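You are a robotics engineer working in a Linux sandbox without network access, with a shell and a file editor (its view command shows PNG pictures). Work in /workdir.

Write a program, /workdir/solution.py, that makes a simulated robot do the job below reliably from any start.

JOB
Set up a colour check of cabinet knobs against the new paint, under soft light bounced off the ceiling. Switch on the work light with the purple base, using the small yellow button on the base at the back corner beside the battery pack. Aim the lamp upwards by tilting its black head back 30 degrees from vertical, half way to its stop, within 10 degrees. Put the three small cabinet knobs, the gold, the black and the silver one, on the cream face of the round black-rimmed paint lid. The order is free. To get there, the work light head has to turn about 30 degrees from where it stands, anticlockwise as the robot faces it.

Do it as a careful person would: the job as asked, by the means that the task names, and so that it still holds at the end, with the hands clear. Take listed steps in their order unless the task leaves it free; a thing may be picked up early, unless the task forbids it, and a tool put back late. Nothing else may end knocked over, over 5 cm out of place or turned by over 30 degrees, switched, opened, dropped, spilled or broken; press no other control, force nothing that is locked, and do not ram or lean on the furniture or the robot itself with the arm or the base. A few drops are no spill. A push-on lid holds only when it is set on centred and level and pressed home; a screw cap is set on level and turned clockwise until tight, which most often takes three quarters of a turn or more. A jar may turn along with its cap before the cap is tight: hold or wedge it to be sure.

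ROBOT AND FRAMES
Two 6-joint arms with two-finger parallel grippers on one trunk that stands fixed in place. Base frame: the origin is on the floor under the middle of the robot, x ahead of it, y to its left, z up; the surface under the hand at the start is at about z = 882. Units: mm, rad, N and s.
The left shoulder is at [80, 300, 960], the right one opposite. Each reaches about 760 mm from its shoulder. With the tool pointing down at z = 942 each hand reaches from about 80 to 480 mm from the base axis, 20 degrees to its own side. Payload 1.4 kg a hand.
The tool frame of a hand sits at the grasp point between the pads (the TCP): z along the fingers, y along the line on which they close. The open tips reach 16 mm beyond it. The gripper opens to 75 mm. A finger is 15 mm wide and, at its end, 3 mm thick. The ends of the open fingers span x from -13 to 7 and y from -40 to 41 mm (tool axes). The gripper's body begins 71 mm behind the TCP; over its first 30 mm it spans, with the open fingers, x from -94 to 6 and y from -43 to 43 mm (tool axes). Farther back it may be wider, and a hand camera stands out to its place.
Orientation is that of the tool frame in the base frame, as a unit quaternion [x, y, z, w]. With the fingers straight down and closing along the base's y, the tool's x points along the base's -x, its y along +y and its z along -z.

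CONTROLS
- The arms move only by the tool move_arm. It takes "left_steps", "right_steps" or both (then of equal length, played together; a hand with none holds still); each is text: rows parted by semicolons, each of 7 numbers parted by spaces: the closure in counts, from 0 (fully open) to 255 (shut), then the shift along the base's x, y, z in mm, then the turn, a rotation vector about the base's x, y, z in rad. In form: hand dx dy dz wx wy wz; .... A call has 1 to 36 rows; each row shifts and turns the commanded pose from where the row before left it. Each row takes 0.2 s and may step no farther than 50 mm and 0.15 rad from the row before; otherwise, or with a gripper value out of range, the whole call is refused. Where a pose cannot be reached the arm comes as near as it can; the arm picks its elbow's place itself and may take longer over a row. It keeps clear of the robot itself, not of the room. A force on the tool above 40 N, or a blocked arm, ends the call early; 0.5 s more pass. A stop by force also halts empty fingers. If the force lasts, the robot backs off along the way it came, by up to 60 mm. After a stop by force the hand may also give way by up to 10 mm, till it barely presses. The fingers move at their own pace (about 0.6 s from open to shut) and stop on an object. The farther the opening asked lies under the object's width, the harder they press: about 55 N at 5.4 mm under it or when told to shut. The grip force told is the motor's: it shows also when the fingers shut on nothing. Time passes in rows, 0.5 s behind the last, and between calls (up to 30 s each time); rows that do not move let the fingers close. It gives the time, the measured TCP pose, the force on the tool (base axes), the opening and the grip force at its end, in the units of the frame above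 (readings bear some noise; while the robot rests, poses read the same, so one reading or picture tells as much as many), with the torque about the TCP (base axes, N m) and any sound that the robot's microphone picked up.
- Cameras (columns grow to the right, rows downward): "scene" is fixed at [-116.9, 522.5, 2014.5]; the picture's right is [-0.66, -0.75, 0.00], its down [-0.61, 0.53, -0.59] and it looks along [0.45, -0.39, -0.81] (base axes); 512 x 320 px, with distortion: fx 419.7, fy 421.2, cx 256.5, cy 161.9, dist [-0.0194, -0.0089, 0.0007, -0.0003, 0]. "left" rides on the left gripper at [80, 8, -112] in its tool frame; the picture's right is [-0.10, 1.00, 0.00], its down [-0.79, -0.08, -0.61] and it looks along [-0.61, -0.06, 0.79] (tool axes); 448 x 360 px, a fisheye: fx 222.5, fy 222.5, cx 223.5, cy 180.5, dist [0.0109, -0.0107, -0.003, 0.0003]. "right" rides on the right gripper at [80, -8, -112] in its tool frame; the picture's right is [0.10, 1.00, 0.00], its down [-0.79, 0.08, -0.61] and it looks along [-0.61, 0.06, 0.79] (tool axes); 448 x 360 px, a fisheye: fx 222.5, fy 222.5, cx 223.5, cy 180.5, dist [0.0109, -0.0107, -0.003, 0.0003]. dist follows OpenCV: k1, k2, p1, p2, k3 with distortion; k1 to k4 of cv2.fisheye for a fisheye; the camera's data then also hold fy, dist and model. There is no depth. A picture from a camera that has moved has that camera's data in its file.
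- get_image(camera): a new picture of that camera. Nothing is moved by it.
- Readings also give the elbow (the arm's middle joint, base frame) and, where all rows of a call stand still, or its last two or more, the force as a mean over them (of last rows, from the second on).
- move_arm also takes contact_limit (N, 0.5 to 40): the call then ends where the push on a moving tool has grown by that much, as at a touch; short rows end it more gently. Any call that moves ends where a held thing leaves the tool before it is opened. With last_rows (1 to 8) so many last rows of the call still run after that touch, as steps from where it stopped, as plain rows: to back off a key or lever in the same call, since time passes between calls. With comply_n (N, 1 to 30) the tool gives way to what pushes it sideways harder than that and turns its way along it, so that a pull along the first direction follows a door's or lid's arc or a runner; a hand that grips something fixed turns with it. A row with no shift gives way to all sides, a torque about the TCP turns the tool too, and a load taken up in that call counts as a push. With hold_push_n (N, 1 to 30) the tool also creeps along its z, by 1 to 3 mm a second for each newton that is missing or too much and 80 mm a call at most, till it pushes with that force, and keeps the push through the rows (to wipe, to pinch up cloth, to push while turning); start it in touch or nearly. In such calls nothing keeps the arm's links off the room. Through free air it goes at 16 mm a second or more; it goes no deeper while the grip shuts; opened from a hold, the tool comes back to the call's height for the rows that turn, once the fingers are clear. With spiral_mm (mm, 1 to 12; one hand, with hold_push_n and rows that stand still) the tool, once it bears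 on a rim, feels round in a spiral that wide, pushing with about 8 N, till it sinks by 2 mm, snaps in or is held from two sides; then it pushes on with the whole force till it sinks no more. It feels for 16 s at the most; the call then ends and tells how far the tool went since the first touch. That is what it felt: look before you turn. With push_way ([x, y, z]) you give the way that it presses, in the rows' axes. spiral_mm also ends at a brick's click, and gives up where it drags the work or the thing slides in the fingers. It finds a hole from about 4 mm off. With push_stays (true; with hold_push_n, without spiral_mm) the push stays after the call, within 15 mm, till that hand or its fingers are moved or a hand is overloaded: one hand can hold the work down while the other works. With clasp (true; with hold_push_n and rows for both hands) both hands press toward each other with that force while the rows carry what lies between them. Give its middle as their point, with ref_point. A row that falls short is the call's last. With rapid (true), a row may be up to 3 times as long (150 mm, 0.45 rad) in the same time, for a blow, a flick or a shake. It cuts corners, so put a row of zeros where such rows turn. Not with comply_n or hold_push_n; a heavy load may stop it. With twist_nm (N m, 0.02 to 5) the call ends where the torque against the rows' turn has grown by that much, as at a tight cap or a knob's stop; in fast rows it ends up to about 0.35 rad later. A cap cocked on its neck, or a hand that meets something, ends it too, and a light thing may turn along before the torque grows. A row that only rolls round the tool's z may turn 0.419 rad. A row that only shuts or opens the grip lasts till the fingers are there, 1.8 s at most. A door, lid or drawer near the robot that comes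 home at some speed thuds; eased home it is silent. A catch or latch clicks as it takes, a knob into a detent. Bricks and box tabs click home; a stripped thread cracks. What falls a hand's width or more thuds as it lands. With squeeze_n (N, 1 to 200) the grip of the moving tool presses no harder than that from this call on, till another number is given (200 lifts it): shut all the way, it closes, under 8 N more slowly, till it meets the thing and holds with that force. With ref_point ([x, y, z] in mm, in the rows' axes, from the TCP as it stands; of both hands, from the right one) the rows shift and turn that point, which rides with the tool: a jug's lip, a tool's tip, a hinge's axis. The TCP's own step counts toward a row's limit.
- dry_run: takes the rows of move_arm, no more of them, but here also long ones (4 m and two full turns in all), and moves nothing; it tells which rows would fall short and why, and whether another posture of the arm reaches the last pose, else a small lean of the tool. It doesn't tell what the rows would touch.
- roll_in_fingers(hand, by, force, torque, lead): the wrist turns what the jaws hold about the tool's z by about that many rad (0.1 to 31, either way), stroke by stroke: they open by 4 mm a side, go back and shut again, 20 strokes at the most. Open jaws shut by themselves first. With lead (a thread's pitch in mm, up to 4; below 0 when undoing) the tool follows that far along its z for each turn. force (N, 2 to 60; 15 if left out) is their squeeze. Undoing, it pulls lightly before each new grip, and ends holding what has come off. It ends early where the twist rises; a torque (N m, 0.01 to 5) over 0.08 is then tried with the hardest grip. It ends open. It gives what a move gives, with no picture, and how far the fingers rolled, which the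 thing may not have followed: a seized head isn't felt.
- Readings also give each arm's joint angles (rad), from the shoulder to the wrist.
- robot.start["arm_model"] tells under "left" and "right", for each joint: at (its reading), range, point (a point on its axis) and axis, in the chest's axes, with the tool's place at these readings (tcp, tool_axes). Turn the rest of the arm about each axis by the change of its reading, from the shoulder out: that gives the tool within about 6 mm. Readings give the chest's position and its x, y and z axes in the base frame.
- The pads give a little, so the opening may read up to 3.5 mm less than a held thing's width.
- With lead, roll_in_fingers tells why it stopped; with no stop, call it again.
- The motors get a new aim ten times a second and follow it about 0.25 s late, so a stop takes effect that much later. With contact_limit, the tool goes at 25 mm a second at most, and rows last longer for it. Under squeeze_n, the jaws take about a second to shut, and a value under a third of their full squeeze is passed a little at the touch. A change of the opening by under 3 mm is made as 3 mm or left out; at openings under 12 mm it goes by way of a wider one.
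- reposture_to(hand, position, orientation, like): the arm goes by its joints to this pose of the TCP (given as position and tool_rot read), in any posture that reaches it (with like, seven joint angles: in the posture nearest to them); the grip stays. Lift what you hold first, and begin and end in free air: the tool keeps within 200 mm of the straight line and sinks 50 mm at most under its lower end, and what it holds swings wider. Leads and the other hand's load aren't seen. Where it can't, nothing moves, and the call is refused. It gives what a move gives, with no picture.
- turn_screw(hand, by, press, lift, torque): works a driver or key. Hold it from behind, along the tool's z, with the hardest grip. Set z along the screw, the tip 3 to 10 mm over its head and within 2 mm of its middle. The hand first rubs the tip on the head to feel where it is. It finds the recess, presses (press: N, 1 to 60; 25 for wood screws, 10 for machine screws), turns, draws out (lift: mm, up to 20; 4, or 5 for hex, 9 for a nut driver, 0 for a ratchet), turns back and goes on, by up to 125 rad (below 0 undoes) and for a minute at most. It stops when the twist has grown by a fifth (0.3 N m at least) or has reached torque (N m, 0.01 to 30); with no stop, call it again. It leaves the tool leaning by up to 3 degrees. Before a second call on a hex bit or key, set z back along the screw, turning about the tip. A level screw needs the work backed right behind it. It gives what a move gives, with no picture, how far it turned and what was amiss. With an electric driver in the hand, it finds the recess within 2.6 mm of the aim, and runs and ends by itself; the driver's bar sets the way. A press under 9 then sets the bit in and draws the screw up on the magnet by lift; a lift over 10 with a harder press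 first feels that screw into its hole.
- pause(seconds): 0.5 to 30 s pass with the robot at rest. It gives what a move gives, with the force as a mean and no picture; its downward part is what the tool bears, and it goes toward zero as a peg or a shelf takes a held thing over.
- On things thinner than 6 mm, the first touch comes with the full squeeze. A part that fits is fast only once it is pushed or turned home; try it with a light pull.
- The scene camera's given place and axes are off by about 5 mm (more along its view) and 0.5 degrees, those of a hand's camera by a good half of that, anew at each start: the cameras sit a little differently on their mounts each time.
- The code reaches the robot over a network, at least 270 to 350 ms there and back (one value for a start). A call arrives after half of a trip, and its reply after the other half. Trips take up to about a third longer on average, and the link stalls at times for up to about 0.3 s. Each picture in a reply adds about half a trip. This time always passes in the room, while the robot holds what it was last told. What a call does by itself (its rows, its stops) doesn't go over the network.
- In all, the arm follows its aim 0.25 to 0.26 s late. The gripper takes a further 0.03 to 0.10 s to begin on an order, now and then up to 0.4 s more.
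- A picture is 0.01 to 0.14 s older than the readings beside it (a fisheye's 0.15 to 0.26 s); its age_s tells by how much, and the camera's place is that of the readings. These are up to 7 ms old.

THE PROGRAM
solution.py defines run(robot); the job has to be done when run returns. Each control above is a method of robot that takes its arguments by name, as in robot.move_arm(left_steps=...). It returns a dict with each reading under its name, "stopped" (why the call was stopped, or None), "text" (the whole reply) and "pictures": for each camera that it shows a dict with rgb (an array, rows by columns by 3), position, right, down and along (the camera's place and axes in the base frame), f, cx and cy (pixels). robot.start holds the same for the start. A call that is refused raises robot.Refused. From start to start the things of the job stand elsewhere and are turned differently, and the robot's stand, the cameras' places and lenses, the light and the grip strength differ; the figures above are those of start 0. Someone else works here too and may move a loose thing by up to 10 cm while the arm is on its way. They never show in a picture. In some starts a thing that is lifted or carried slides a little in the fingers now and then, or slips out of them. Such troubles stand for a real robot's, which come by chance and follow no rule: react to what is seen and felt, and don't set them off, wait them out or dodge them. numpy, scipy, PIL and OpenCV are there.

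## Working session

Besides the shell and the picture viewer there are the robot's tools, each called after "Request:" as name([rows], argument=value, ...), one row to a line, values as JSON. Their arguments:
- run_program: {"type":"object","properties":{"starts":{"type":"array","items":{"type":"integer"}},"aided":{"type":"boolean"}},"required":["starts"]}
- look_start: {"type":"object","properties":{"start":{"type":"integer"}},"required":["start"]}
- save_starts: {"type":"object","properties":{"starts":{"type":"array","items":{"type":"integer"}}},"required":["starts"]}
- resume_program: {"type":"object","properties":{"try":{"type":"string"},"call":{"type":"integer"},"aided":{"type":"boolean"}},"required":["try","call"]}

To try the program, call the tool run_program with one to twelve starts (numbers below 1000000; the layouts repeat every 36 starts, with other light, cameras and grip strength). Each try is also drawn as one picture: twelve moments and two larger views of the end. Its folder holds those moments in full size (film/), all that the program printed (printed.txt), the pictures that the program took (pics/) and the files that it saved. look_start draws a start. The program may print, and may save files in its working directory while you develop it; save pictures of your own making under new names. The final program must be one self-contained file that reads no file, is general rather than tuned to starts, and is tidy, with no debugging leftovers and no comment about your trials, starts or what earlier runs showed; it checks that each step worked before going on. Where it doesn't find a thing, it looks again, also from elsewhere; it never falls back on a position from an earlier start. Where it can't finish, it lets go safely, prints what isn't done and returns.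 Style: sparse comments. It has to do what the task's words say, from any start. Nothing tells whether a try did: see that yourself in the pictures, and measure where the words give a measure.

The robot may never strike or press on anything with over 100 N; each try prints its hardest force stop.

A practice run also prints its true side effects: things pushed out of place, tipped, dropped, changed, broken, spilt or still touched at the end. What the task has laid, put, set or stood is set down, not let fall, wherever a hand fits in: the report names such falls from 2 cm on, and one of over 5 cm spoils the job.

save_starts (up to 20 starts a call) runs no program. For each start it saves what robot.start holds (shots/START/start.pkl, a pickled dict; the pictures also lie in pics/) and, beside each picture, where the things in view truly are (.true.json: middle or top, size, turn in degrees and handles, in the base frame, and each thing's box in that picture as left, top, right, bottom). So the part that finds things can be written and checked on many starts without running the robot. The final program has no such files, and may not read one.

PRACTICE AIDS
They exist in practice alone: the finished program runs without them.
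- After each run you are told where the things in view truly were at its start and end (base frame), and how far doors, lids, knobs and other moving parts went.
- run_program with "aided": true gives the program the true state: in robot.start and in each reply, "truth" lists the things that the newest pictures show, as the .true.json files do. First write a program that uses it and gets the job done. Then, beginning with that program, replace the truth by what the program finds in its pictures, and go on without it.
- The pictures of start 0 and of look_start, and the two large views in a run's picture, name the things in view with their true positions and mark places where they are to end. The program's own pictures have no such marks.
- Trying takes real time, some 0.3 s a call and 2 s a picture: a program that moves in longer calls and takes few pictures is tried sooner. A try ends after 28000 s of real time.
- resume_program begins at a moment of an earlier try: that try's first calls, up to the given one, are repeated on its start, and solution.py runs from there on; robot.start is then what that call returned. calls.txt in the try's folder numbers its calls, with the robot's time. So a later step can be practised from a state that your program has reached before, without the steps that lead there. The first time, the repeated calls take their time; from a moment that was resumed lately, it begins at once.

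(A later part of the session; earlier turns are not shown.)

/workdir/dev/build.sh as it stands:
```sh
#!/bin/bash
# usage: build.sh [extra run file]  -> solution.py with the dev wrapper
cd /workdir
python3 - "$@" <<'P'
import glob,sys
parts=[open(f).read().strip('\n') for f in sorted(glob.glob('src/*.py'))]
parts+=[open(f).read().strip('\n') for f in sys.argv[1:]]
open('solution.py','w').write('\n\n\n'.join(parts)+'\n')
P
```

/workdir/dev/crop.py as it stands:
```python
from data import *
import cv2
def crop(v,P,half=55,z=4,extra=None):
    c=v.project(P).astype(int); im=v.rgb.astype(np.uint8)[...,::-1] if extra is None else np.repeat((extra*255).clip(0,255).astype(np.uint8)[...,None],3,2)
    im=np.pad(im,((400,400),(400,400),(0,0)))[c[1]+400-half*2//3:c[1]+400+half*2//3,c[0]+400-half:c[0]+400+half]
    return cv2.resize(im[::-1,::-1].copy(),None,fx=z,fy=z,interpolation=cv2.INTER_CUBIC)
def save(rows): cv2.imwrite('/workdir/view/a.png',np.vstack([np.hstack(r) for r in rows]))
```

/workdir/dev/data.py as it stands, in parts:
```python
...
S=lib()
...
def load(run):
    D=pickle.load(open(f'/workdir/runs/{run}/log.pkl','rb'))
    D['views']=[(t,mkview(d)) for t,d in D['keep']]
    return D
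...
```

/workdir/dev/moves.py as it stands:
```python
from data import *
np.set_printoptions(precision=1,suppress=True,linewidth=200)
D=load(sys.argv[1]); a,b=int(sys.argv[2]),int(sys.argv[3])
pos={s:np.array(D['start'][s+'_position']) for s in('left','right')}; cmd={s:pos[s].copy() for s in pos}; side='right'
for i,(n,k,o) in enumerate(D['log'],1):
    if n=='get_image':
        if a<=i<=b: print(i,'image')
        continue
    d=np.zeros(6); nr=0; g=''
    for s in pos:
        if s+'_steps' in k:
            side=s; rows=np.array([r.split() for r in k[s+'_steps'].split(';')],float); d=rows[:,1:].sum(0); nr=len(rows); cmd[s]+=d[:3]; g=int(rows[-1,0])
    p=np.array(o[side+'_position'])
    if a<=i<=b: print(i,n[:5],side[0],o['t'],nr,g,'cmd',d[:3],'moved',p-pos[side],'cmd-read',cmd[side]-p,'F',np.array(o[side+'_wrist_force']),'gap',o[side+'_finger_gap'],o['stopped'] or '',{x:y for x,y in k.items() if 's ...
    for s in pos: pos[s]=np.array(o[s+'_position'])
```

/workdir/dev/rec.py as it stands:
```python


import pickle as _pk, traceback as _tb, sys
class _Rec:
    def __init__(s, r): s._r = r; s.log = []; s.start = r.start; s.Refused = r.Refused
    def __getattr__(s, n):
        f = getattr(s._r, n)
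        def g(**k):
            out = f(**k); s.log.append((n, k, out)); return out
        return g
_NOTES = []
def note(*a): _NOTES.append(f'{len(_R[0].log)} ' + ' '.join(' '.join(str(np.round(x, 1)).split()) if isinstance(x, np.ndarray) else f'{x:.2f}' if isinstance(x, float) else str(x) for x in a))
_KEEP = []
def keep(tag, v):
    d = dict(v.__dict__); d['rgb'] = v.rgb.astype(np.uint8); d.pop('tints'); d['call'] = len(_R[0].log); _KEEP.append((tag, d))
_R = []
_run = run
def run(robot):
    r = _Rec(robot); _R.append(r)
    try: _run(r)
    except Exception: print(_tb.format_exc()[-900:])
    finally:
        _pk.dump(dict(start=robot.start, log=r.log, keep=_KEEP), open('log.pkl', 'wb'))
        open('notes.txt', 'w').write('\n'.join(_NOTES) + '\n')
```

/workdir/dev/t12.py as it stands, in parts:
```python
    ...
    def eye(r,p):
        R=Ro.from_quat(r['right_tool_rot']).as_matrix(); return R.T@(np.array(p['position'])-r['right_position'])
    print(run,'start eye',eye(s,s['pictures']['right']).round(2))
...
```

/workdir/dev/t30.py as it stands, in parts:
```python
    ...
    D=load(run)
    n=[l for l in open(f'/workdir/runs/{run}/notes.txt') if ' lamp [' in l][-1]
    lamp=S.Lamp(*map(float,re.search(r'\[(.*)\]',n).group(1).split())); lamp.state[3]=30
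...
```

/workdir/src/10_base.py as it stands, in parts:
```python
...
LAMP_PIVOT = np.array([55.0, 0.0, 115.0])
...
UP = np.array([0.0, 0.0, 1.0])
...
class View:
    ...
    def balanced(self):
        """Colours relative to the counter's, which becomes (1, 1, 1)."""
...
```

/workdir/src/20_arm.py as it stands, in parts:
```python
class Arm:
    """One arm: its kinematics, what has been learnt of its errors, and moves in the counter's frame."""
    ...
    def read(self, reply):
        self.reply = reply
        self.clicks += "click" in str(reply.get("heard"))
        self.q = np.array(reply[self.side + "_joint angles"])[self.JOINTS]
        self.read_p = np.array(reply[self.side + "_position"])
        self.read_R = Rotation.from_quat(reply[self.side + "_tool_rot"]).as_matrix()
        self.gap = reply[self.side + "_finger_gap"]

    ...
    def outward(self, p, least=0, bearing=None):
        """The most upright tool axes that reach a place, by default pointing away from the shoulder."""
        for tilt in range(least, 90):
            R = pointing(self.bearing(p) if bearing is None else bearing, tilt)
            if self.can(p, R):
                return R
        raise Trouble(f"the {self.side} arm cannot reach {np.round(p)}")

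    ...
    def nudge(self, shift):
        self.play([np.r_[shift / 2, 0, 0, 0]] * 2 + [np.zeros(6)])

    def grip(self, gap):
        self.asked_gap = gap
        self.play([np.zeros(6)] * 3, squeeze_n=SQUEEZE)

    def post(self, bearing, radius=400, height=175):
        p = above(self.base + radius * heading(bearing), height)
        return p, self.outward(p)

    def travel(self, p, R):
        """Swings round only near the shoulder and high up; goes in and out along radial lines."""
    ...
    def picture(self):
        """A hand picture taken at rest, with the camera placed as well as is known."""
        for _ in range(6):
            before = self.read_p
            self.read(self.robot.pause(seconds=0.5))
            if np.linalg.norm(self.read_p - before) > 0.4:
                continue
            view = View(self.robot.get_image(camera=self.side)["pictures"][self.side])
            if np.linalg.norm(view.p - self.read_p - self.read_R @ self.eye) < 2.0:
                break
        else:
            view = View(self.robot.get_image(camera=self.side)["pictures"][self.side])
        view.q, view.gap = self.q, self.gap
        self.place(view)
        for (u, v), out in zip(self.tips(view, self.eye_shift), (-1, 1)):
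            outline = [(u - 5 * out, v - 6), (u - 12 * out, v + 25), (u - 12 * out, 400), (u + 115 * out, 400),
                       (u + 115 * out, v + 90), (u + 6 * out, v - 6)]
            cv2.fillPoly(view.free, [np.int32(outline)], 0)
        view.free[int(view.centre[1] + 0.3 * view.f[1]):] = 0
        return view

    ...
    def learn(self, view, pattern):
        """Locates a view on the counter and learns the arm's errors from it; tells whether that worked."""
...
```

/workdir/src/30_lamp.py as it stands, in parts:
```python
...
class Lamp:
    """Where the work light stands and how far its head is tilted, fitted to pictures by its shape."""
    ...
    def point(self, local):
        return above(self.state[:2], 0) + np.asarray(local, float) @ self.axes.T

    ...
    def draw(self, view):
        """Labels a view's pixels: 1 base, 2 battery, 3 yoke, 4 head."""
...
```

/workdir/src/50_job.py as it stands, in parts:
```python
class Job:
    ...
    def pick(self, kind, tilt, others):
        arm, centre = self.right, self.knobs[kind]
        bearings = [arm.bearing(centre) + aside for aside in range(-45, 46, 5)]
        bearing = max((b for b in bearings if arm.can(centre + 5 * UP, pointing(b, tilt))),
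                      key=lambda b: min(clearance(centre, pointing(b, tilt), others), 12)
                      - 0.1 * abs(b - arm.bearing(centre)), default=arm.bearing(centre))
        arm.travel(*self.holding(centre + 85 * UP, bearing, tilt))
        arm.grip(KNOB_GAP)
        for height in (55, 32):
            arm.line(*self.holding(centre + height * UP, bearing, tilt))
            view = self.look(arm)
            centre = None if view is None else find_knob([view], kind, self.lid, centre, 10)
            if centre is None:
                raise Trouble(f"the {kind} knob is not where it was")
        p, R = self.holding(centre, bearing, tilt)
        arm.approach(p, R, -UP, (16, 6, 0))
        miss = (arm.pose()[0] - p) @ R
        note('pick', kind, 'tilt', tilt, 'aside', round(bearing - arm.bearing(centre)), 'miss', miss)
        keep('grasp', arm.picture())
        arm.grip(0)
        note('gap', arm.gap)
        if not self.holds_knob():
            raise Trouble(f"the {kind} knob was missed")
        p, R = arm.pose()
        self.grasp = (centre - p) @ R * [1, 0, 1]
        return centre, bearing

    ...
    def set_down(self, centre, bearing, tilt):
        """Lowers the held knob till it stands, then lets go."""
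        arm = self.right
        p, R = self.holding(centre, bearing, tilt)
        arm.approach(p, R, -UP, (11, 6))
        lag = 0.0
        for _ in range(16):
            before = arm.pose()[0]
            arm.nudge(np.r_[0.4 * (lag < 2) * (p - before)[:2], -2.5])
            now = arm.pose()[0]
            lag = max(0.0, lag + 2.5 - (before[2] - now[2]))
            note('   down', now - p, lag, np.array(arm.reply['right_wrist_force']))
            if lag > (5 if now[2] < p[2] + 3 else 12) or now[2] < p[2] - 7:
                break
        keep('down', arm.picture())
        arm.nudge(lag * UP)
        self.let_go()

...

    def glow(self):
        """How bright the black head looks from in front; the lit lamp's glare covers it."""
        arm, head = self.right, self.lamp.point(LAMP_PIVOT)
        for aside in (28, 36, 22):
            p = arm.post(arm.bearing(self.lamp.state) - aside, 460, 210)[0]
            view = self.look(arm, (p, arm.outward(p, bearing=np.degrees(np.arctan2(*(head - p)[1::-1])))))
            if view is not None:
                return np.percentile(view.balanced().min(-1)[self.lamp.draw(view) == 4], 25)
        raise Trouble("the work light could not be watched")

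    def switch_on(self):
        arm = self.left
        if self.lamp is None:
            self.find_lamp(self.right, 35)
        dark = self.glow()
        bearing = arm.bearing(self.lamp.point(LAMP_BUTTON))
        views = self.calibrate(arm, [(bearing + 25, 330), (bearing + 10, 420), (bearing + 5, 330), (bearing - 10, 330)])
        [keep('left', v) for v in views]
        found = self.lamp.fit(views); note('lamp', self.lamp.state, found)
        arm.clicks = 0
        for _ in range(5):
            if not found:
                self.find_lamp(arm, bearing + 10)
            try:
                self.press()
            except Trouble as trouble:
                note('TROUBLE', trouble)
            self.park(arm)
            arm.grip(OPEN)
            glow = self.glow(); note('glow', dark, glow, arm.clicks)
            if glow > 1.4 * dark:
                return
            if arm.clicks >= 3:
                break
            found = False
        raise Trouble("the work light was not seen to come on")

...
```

View /workdir/view/a.png

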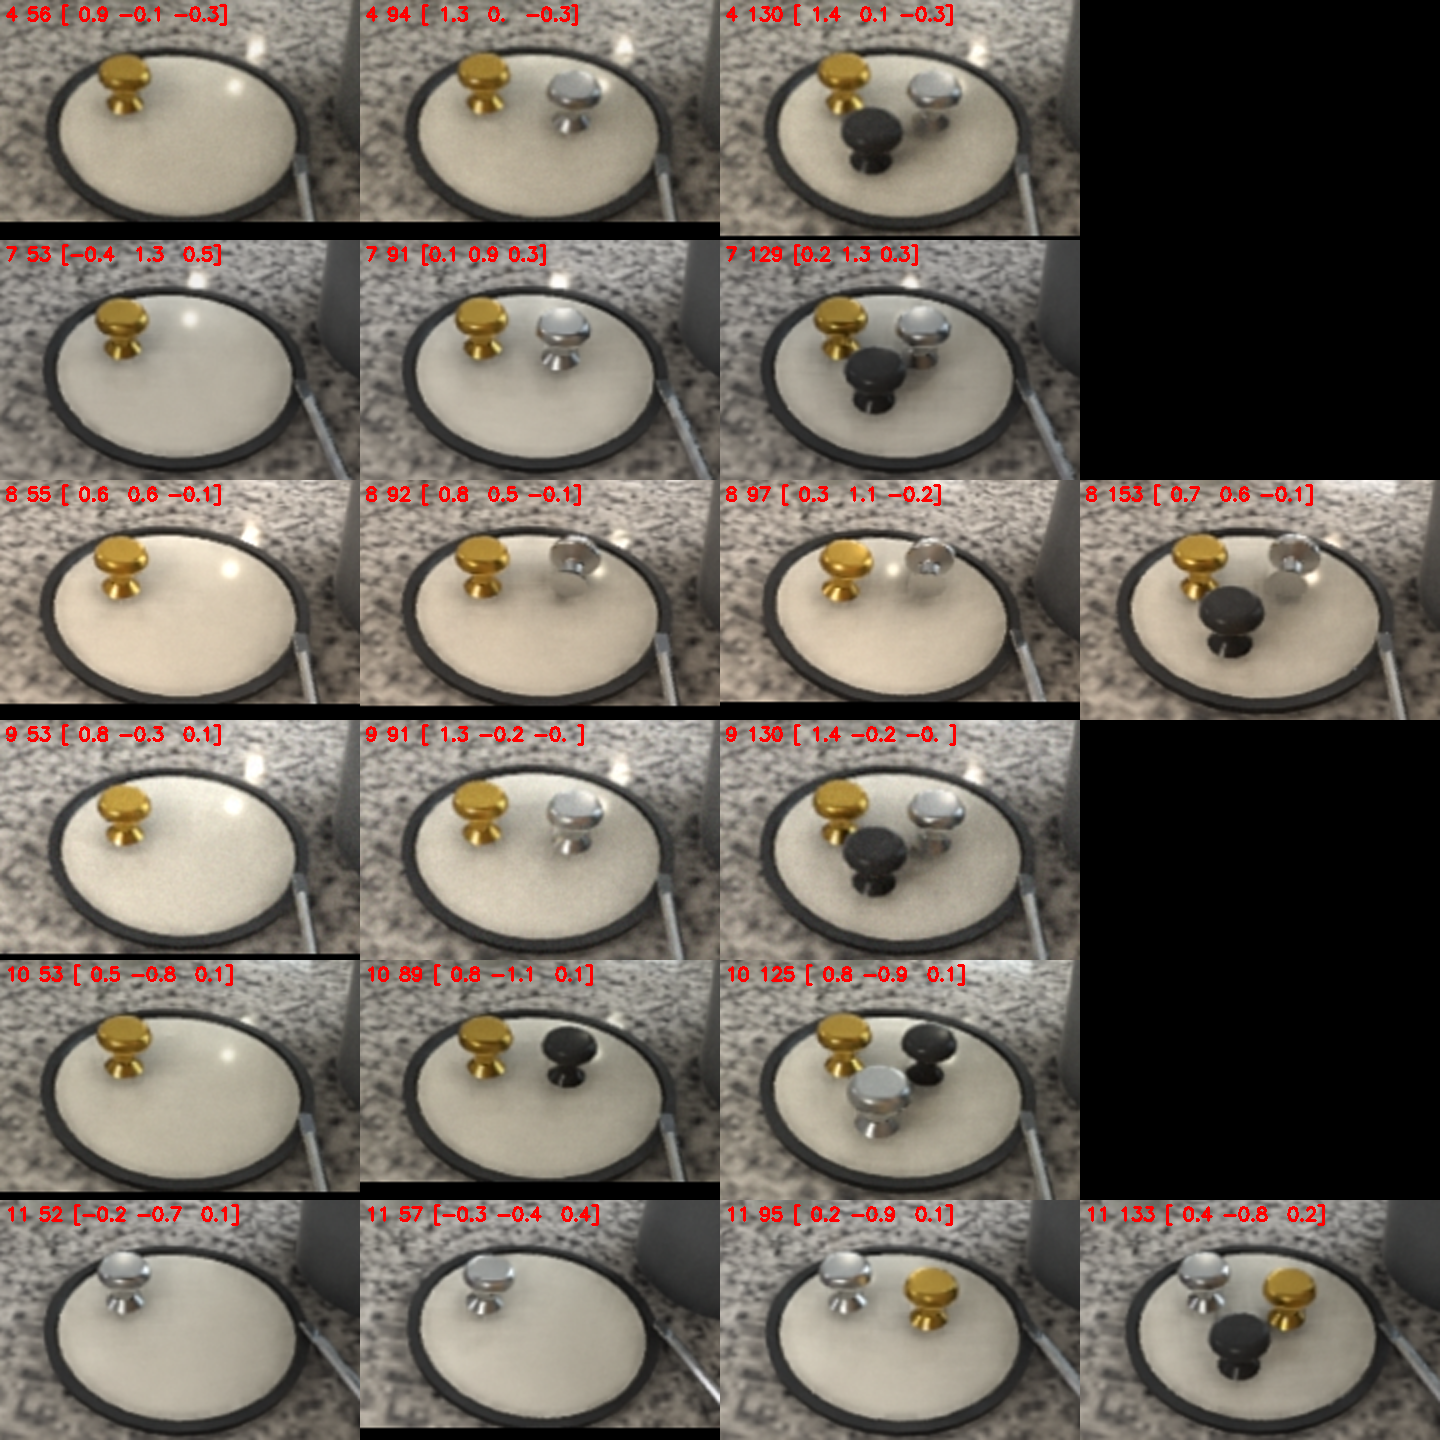

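```bash
cd /workdir/dev; sed -n '21,28p' ../runs/011_start8/notes.txt; python3 moves.py 011_start8 73 90 | cut -c1-170; python3 - <<'P'
from crop import *
D=load('011_start8'); r=[]
for t,v in D['views']:
    if t in('grasp','carry','down'):
        im=v.rgb.astype(np.uint8)[...,::-1][110:210,160:270][::-1,::-1]; im=cv2.resize(im,None,fx=4,fy=4,interpolation=cv2.INTER_CUBIC); cv2.putText(im,f'{t} {v.call}',(5,20),0,0.6,(0,255,255),2); r.append(im)
save([r[:3],r[3:6]])
P
```

```text
70 pick silver tilt 39 aside 0 miss [ 1.4 -0.4 0.5]
73 gap 28.80
77 carry 16 [-0.6 -1.1 66.2] 28.80
81    down [0.1 0.6 2.1] 2.73 [8. 2.5 1.7]
82    down [ 1.1 -0.4 1.3] 4.48 [-1.8 0.9 -0.5]
83    down [1.8 1.1 2.4] 8.07 [8.4 2.1 3.5]
87 let go [ 644.2 -131.8 959.5]
92   find gold 1 [637.5 -83.8 944.5] 0.90
73 move_ r 149.0 3 255 cmd [0. 0. 0.] moved [ 0.7 -0.2 -0.4] cmd-read [-1.   0.4 -3.4] F [-2.2 -1.2  0.4] gap 28.8  {'squeeze_n': 35.0} 
74 move_ r 150.8 5 255 cmd [-0.2 -0.1 23.5] moved [-3.2 -1.4 10.6] cmd-read [2.  1.7 9.4] F [-0.4  0.7 -3.6] gap 28.8   
75 move_ r 154.6 15 255 cmd [148.2 -30.8  12. ] moved [147.3 -28.8  22.9] cmd-read [ 2.8 -0.3 -1.5] F [-7.  -0.6 -2.3] gap 28.8   
76 pause r 156.1 0  cmd [0. 0. 0.] moved [0.1 0.  0. ] cmd-read [ 2.7 -0.3 -1.5] F [-6.7 -1.1 -2.5] gap 28.8   
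77 image
78 move_ r 160.8 14 255 cmd [ 55.8  12.8 -12. ] moved [ 58.2  13.6 -11. ] cmd-read [ 0.3 -1.1 -2.5] F [-7.9 -1.5 -2.4] gap 28.8   
79 move_ r 162.4 4 255 cmd [-2.4 -0.3 -5.8] moved [ -2.7  -0.9 -14.4] cmd-read [ 0.6 -0.5  6.1] F [6.9 1.2 1.1] gap 28.8   
80 move_ r 164.3 5 255 cmd [0.5 0.7 2.9] moved [ 0.5  0.2 -0.1] cmd-read [ 0.7 -0.1  9.1] F [-0.4  0.  -2.9] gap 28.8   
81 move_ r 165.8 3 255 cmd [ 0.1 -0.2 -2.5] moved [0.4 0.3 0.1] cmd-read [ 0.4 -0.6  6.5] F [8.  2.5 1.7] gap 28.8   
82 move_ r 167.3 3 255 cmd [ 0.   0.  -2.5] moved [ 1.2 -0.2 -0.5] cmd-read [-0.8 -0.4  4.5] F [-1.8  0.9 -0.5] gap 28.8   
83 move_ r 168.8 3 255 cmd [ 0.   0.  -2.5] moved [0.5 0.3 0.2] cmd-read [-1.3 -0.7  1.8] F [8.4 2.1 3.5] gap 28.8   
84 pause r 170.1 0  cmd [0. 0. 0.] moved [0. 0. 0.] cmd-read [-1.3 -0.7  1.8] F [8.  2.5 2.9] gap 28.8   
85 image
86 move_ r 172.2 3 255 cmd [0.  0.  8.1] moved [-1.6 -0.4 11.5] cmd-read [ 0.3 -0.3 -1.6] F [-5.1 -2.2 -2.2] gap 28.8   
87 move_ r 174.4 3 109 cmd [0. 0. 0.] moved [-0.3  0.4  1.2] cmd-read [ 0.6 -0.7 -2.8] F [-7.4 -2.  -2.9] gap 42.9  {'squeeze_n': 35.0} 
88 move_ r 176.4 6 109 cmd [-0.2 -0.  30.6] moved [ 1.1 -0.6 16.9] cmd-read [-0.7 -0.1 10.9] F [-1.2  0.  -2.6] gap 42.9   
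89 move_ r 178.1 3 0 cmd [0. 0. 0.] moved [-0.1  0.5  0.5] cmd-read [-0.6 -0.6 10.4] F [6.  1.1 0.6] gap 74.8  {'squeeze_n': 35.0} 
90 move_ r 180.8 8 0 cmd [-58.   -0.4  93.5] moved [-56.4  -2.9  98.1] cmd-read [-2.2  1.9  5.8] F [10.5  1.9  5.6] gap 74.8   
```

View /workdir/view/a.png

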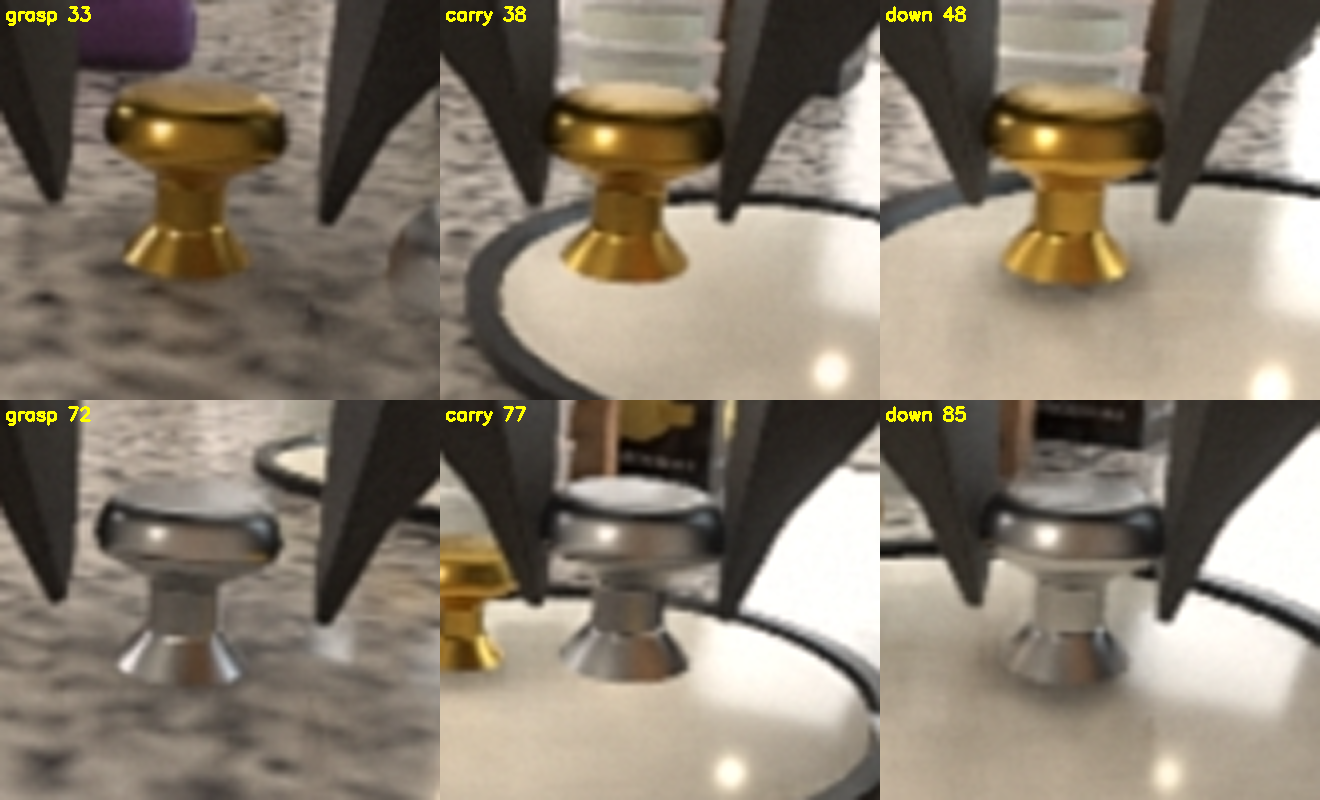

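```bash
cd /workdir/dev; cat > downs.py <<'P'
from data import *
import os
np.set_printoptions(precision=1,suppress=True,linewidth=220)
for run in sys.argv[1:]:
    D=load(run); L=D['log']
    N=[l.split() for l in open(f'/workdir/runs/{run}/notes.txt')]
    def mv(i):
        n,k,o=L[i-1]; j=i-2
        while 'right_position' not in L[j][2] or L[j][0]=='get_image': j-=1
        d=np.array([r.split() for r in k['right_steps'].split(';')],float)[:,1:4].sum(0)
        return d,np.array(o['right_position'])-L[j][2]['right_position']
    for i,n in enumerate(N):
        if n[1]=='let' and N[i-1][1]=='down':
            c=int(n[0]); j=i-1
            while N[j][1]=='down': j-=1
            zs=[float(' '.join(x[2:]).replace('[','').replace(']','').split()[2]) for x in N[j+1:i]]
            first=int(N[j+1][0])
            print(run[2:3]+run[9:],'appr',*[f'{mv(k)[0][2]:.0f}/{mv(k)[1][2]:.0f}' for k in(first-2,first-1)],'z',np.array(zs),'back %.0f/%.1f'%(mv(c-1)[0][2],mv(c-1)[1][2]),'rel',mv(c)[1])
P
python3 downs.py 009_start{0,5} 010_start{0,1,2,3,4,6} 011_start{4,7,8,9,10,11}
```

```text
90 appr -8/-7 -5/-4 z [7.8 6.6 7.1 7.9 6.4 7.1] back 7/0.2 rel [-6.4 -2.9 -9.3]
90 appr -8/-6 -7/-4 z [7.6 7.7 7.  7.5 7.5 6.7] back 7/0.3 rel [-2.9 -2.  -5.8]
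90 appr -7/-16 3/0 z [2.4 2.3 2. ] back 3/1.4 rel [0.9 0.1 4.9]
95 appr -9/-15 2/5 z [9.  8.3 4.9 4.5 4.4 4.1 3.8 3.9] back 7/0.4 rel [-0.2 -0.4 -0.1]
95 appr -8/-15 2/4 z [7.  4.3 3.9 3.3 1.9 2.2] back 4/0.2 rel [-1.9 -0.4 -0.8]
00 appr -8/-8 -5/-6 z [3.5 0.1 0.7 0.1] back 6/1.5 rel [-0.1 -0.4  1.7]
00 appr -8/-8 -6/-8 z [3.2 0.5 0.9] back 6/2.4 rel [ 0.1 -0.1  0.1]
00 appr -8/-11 -2/-9 z [-0.8 -0.9 -1.2] back 7/5.0 rel [1.1 0.5 4.4]
01 appr -4/-1 -8/-12 z [1.1 0.  0.9] back 7/3.6 rel [0.2 0.  0.2]
01 appr -7/-7 -5/-8 z [2.2 3.1 1.6] back 6/3.0 rel [0.7 0.6 2.5]
01 appr -26/-27 -4/-10 z [ 0.8 -0.   0.1] back 7/5.6 rel [ 0.6  0.1 -2.5]
02 appr -6/-14 3/0 z [5.  5.3 1.1] back 5/7.8 rel [-0.6 -0.1 -5.7]
02 appr -12/-21 3/2 z [5.  4.4 1.7] back 5/3.1 rel [ 0.2 -0.1 -3. ]
02 appr -10/-13 -2/-2 z [4.6 1.3 1.1 1.6] back 7/0.3 rel [-0.3  0.4 -0.5]
03 appr -6/-6 -5/-4 z [ 0.9  0.7 -0.   0.1] back 7/0.7 rel [-0.1 -0.4  0.1]
03 appr -5/-10 -1/-6 z [1.  0.9] back 5/5.2 rel [-0.7 -0.3 -5.2]
03 appr -8/-9 -4/-8 z [2.1 1.7 1. ] back 7/1.2 rel [0.4 0.  1.5]
04 appr -8/-12 -2/-4 z [3.  3.3 2.1] back 7/6.4 rel [1.4 0.5 1.5]
04 appr -7/-8 -3/-7 z [1.6 1.5 1. ] back 6/4.4 rel [-0.7 -0.2 -6.3]
04 appr -5/-7 -2/-0 z [2.1 2.5 2.6] back 5/8.5 rel [-0.6  0.9  0. ]
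06 appr -5/-6 -4/-8 z [1.5 0.2 1.1] back 6/0.5 rel [-0.1 -0.3 -0.1]
06 appr -7/-14 3/3 z [9.5 7.  7.3 6.1 1.5] back 7/3.7 rel [1.6 0.4 3.3]
06 appr -7/-7 -5/-4 z [ 4.   0.9 -0.2  0.7 -0.6] back 6/0.3 rel [-1.3 -0.7  0.5]
14 appr -6/-11 0/3 z [3.7 2.8 3.2 2. ] back 6/5.4 rel [0.7 0.3 2.1]
14 appr -9/-10 -4/-2 z [1.5 0.7 1.9] back 5/3.2 rel [0.1 0.5 0.4]
14 appr -5/-1 -9/-15 z [ 0.2 -0.1] back 5/0.2 rel [0.1 0.1 0. ]
17 appr -8/-13 1/-1 z [1.6 0.8 1.2 0.9] back 7/3.9 rel [-0.2  0.2  0.1]
17 appr -6/-5 -5/-9 z [-0.   0.  -0.6  0.1] back 8/1.9 rel [-0.1  0.   0.1]
17 appr -6/-5 -7/-7 z [ 2.3  0.9 -1.3 -0. ] back 5/0.1 rel [-1.8 -1.1  1.2]
18 appr -6/-6 -5/-5 z [1.8 1.2 1.7 1. ] back 7/1.2 rel [0.9 0.5 0. ]
18 appr -6/-14 3/-0 z [2.1 1.3 2.4] back 8/11.5 rel [-0.3  0.4  1.2]
18 appr -9/-13 -1/-4 z [1.9 1.9 2.2] back 7/2.6 rel [0.5 0.  2.9]
19 appr -8/-10 -2/-2 z [3.6 2.2 2.2 2.2] back 7/2.0 rel [1.2 0.5 2.1]
19 appr -8/-9 -5/-5 z [2.1 1.5 0.7 1.1] back 7/0.1 rel [0.9 0.2 1.3]
19 appr -7/-9 -3/-6 z [ 0.9 -0.2 -0.6 -0.8] back 6/0.3 rel [-0.2  0.2 -0.1]
110 appr -6/-3 -8/-14 z [ 1.3 -0.1  1.1] back 8/3.6 rel [-0.4  1.  -0.1]
110 appr -5/-5 -4/-9 z [0.8 2. ] back 6/3.7 rel [-0.6  1.1  0. ]
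110 appr -8/-13 -1/-4 z [0.8 1.4] back 5/-0.1 rel [-0.1  0.9 -0.2]
111 appr -7/-12 0/-4 z [ 0.1  0.2 -0. ] back 7/7.3 rel [ 0.  -0.5 -0.2]
111 appr -5/-4 -8/-9 z [ 0.1  0.2 -1.1 -0.6] back 7/0.2 rel [ 0.8 -0.1 -0.7]
111 appr -7/-5 -7/-7 z [3.5 2.1 1.1 1.5] back 5/0.4 rel [-1.1  0.1 -0.6]
```

```bash
cd /workdir; python3 - <<'P'
def sub(path, old, new, count=1):
    s=open(path).read()
    assert old in s, (path, old)
    open(path,'w').write(s.replace(old,new,count))
J='src/50_job.py'
sub(J,'        arm.nudge(lag * UP)\n','')
sub(J,"        keep('down', arm.picture())\n",'')
sub(J,"        keep('grasp', arm.picture())\n",'')
sub(J,'(5 if now[2] < p[2] + 3 else 12)','(4 if now[2] < p[2] + 3 else 12)')
s=open(J).read()
a=s.index('    def glow'); b=s.index('    def switch_on')
s=s[:a]+'''    def glow(self):
        """How bright the black head looks from in front, where a lit lamp's glare covers it."""
        arm, head = self.right, self.lamp.point(LAMP_PIVOT)
        arm.grip(0)
        p = arm.post(arm.bearing(self.lamp.state) - 28, 440, 210)[0]
        bearing = min(np.degrees(np.arctan2(head[1] - p[1], head[0] - p[0])) - 32, arm.bearing(p) + 40)
        arm.travel(p, arm.outward(p, bearing=bearing))
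        view = arm.picture()
        arm.learn(view, self.pattern)
        keep('glow', view)
        return np.percentile(view.balanced().min(-1)[self.lamp.draw(view) == 4], 25)

'''+s[b:]
open(J,'w').write(s)
P
dev/build.sh dev/rec.py; cd dev; python3 - <<'P'
from data import *
class R: pass
r=R(); r.start=pickle.load(open('/workdir/shots/0/start.pkl','rb'))
arm=S.Arm(r,'right')
for x in (490,570,660):
  for y in (280,180,30,-70,-170):
    lamp=S.Lamp(x,y,-45); head=lamp.point(S.LAMP_PIVOT)
    p = arm.post(arm.bearing(lamp.state) - 28, 440, 210)[0]
    b0=np.degrees(np.arctan2(head[1] - p[1], head[0] - p[0]))
    bearing = min(b0 - 32, arm.bearing(p) + 40)
    Rr=arm.outward(p,bearing=bearing); print(x,y,round(b0-bearing),round(np.degrees(np.arccos(-Rr[2,2]))),end=' | ')
P
```

```text
490 280 32 35 | 490 180 32 36 | 490 30 32 40 | 490 -70 41 41 | 490 -170 49 41 | 570 280 32 34 | 570 180 32 35 | 570 30 32 37 | 570 -70 32 39 | 570 -170 32 41 | 660 280 32 34 | 660 180 32 34 | 660 30 32 35 | 660 -70 32 36 | 660 -170 32 36 | 
```

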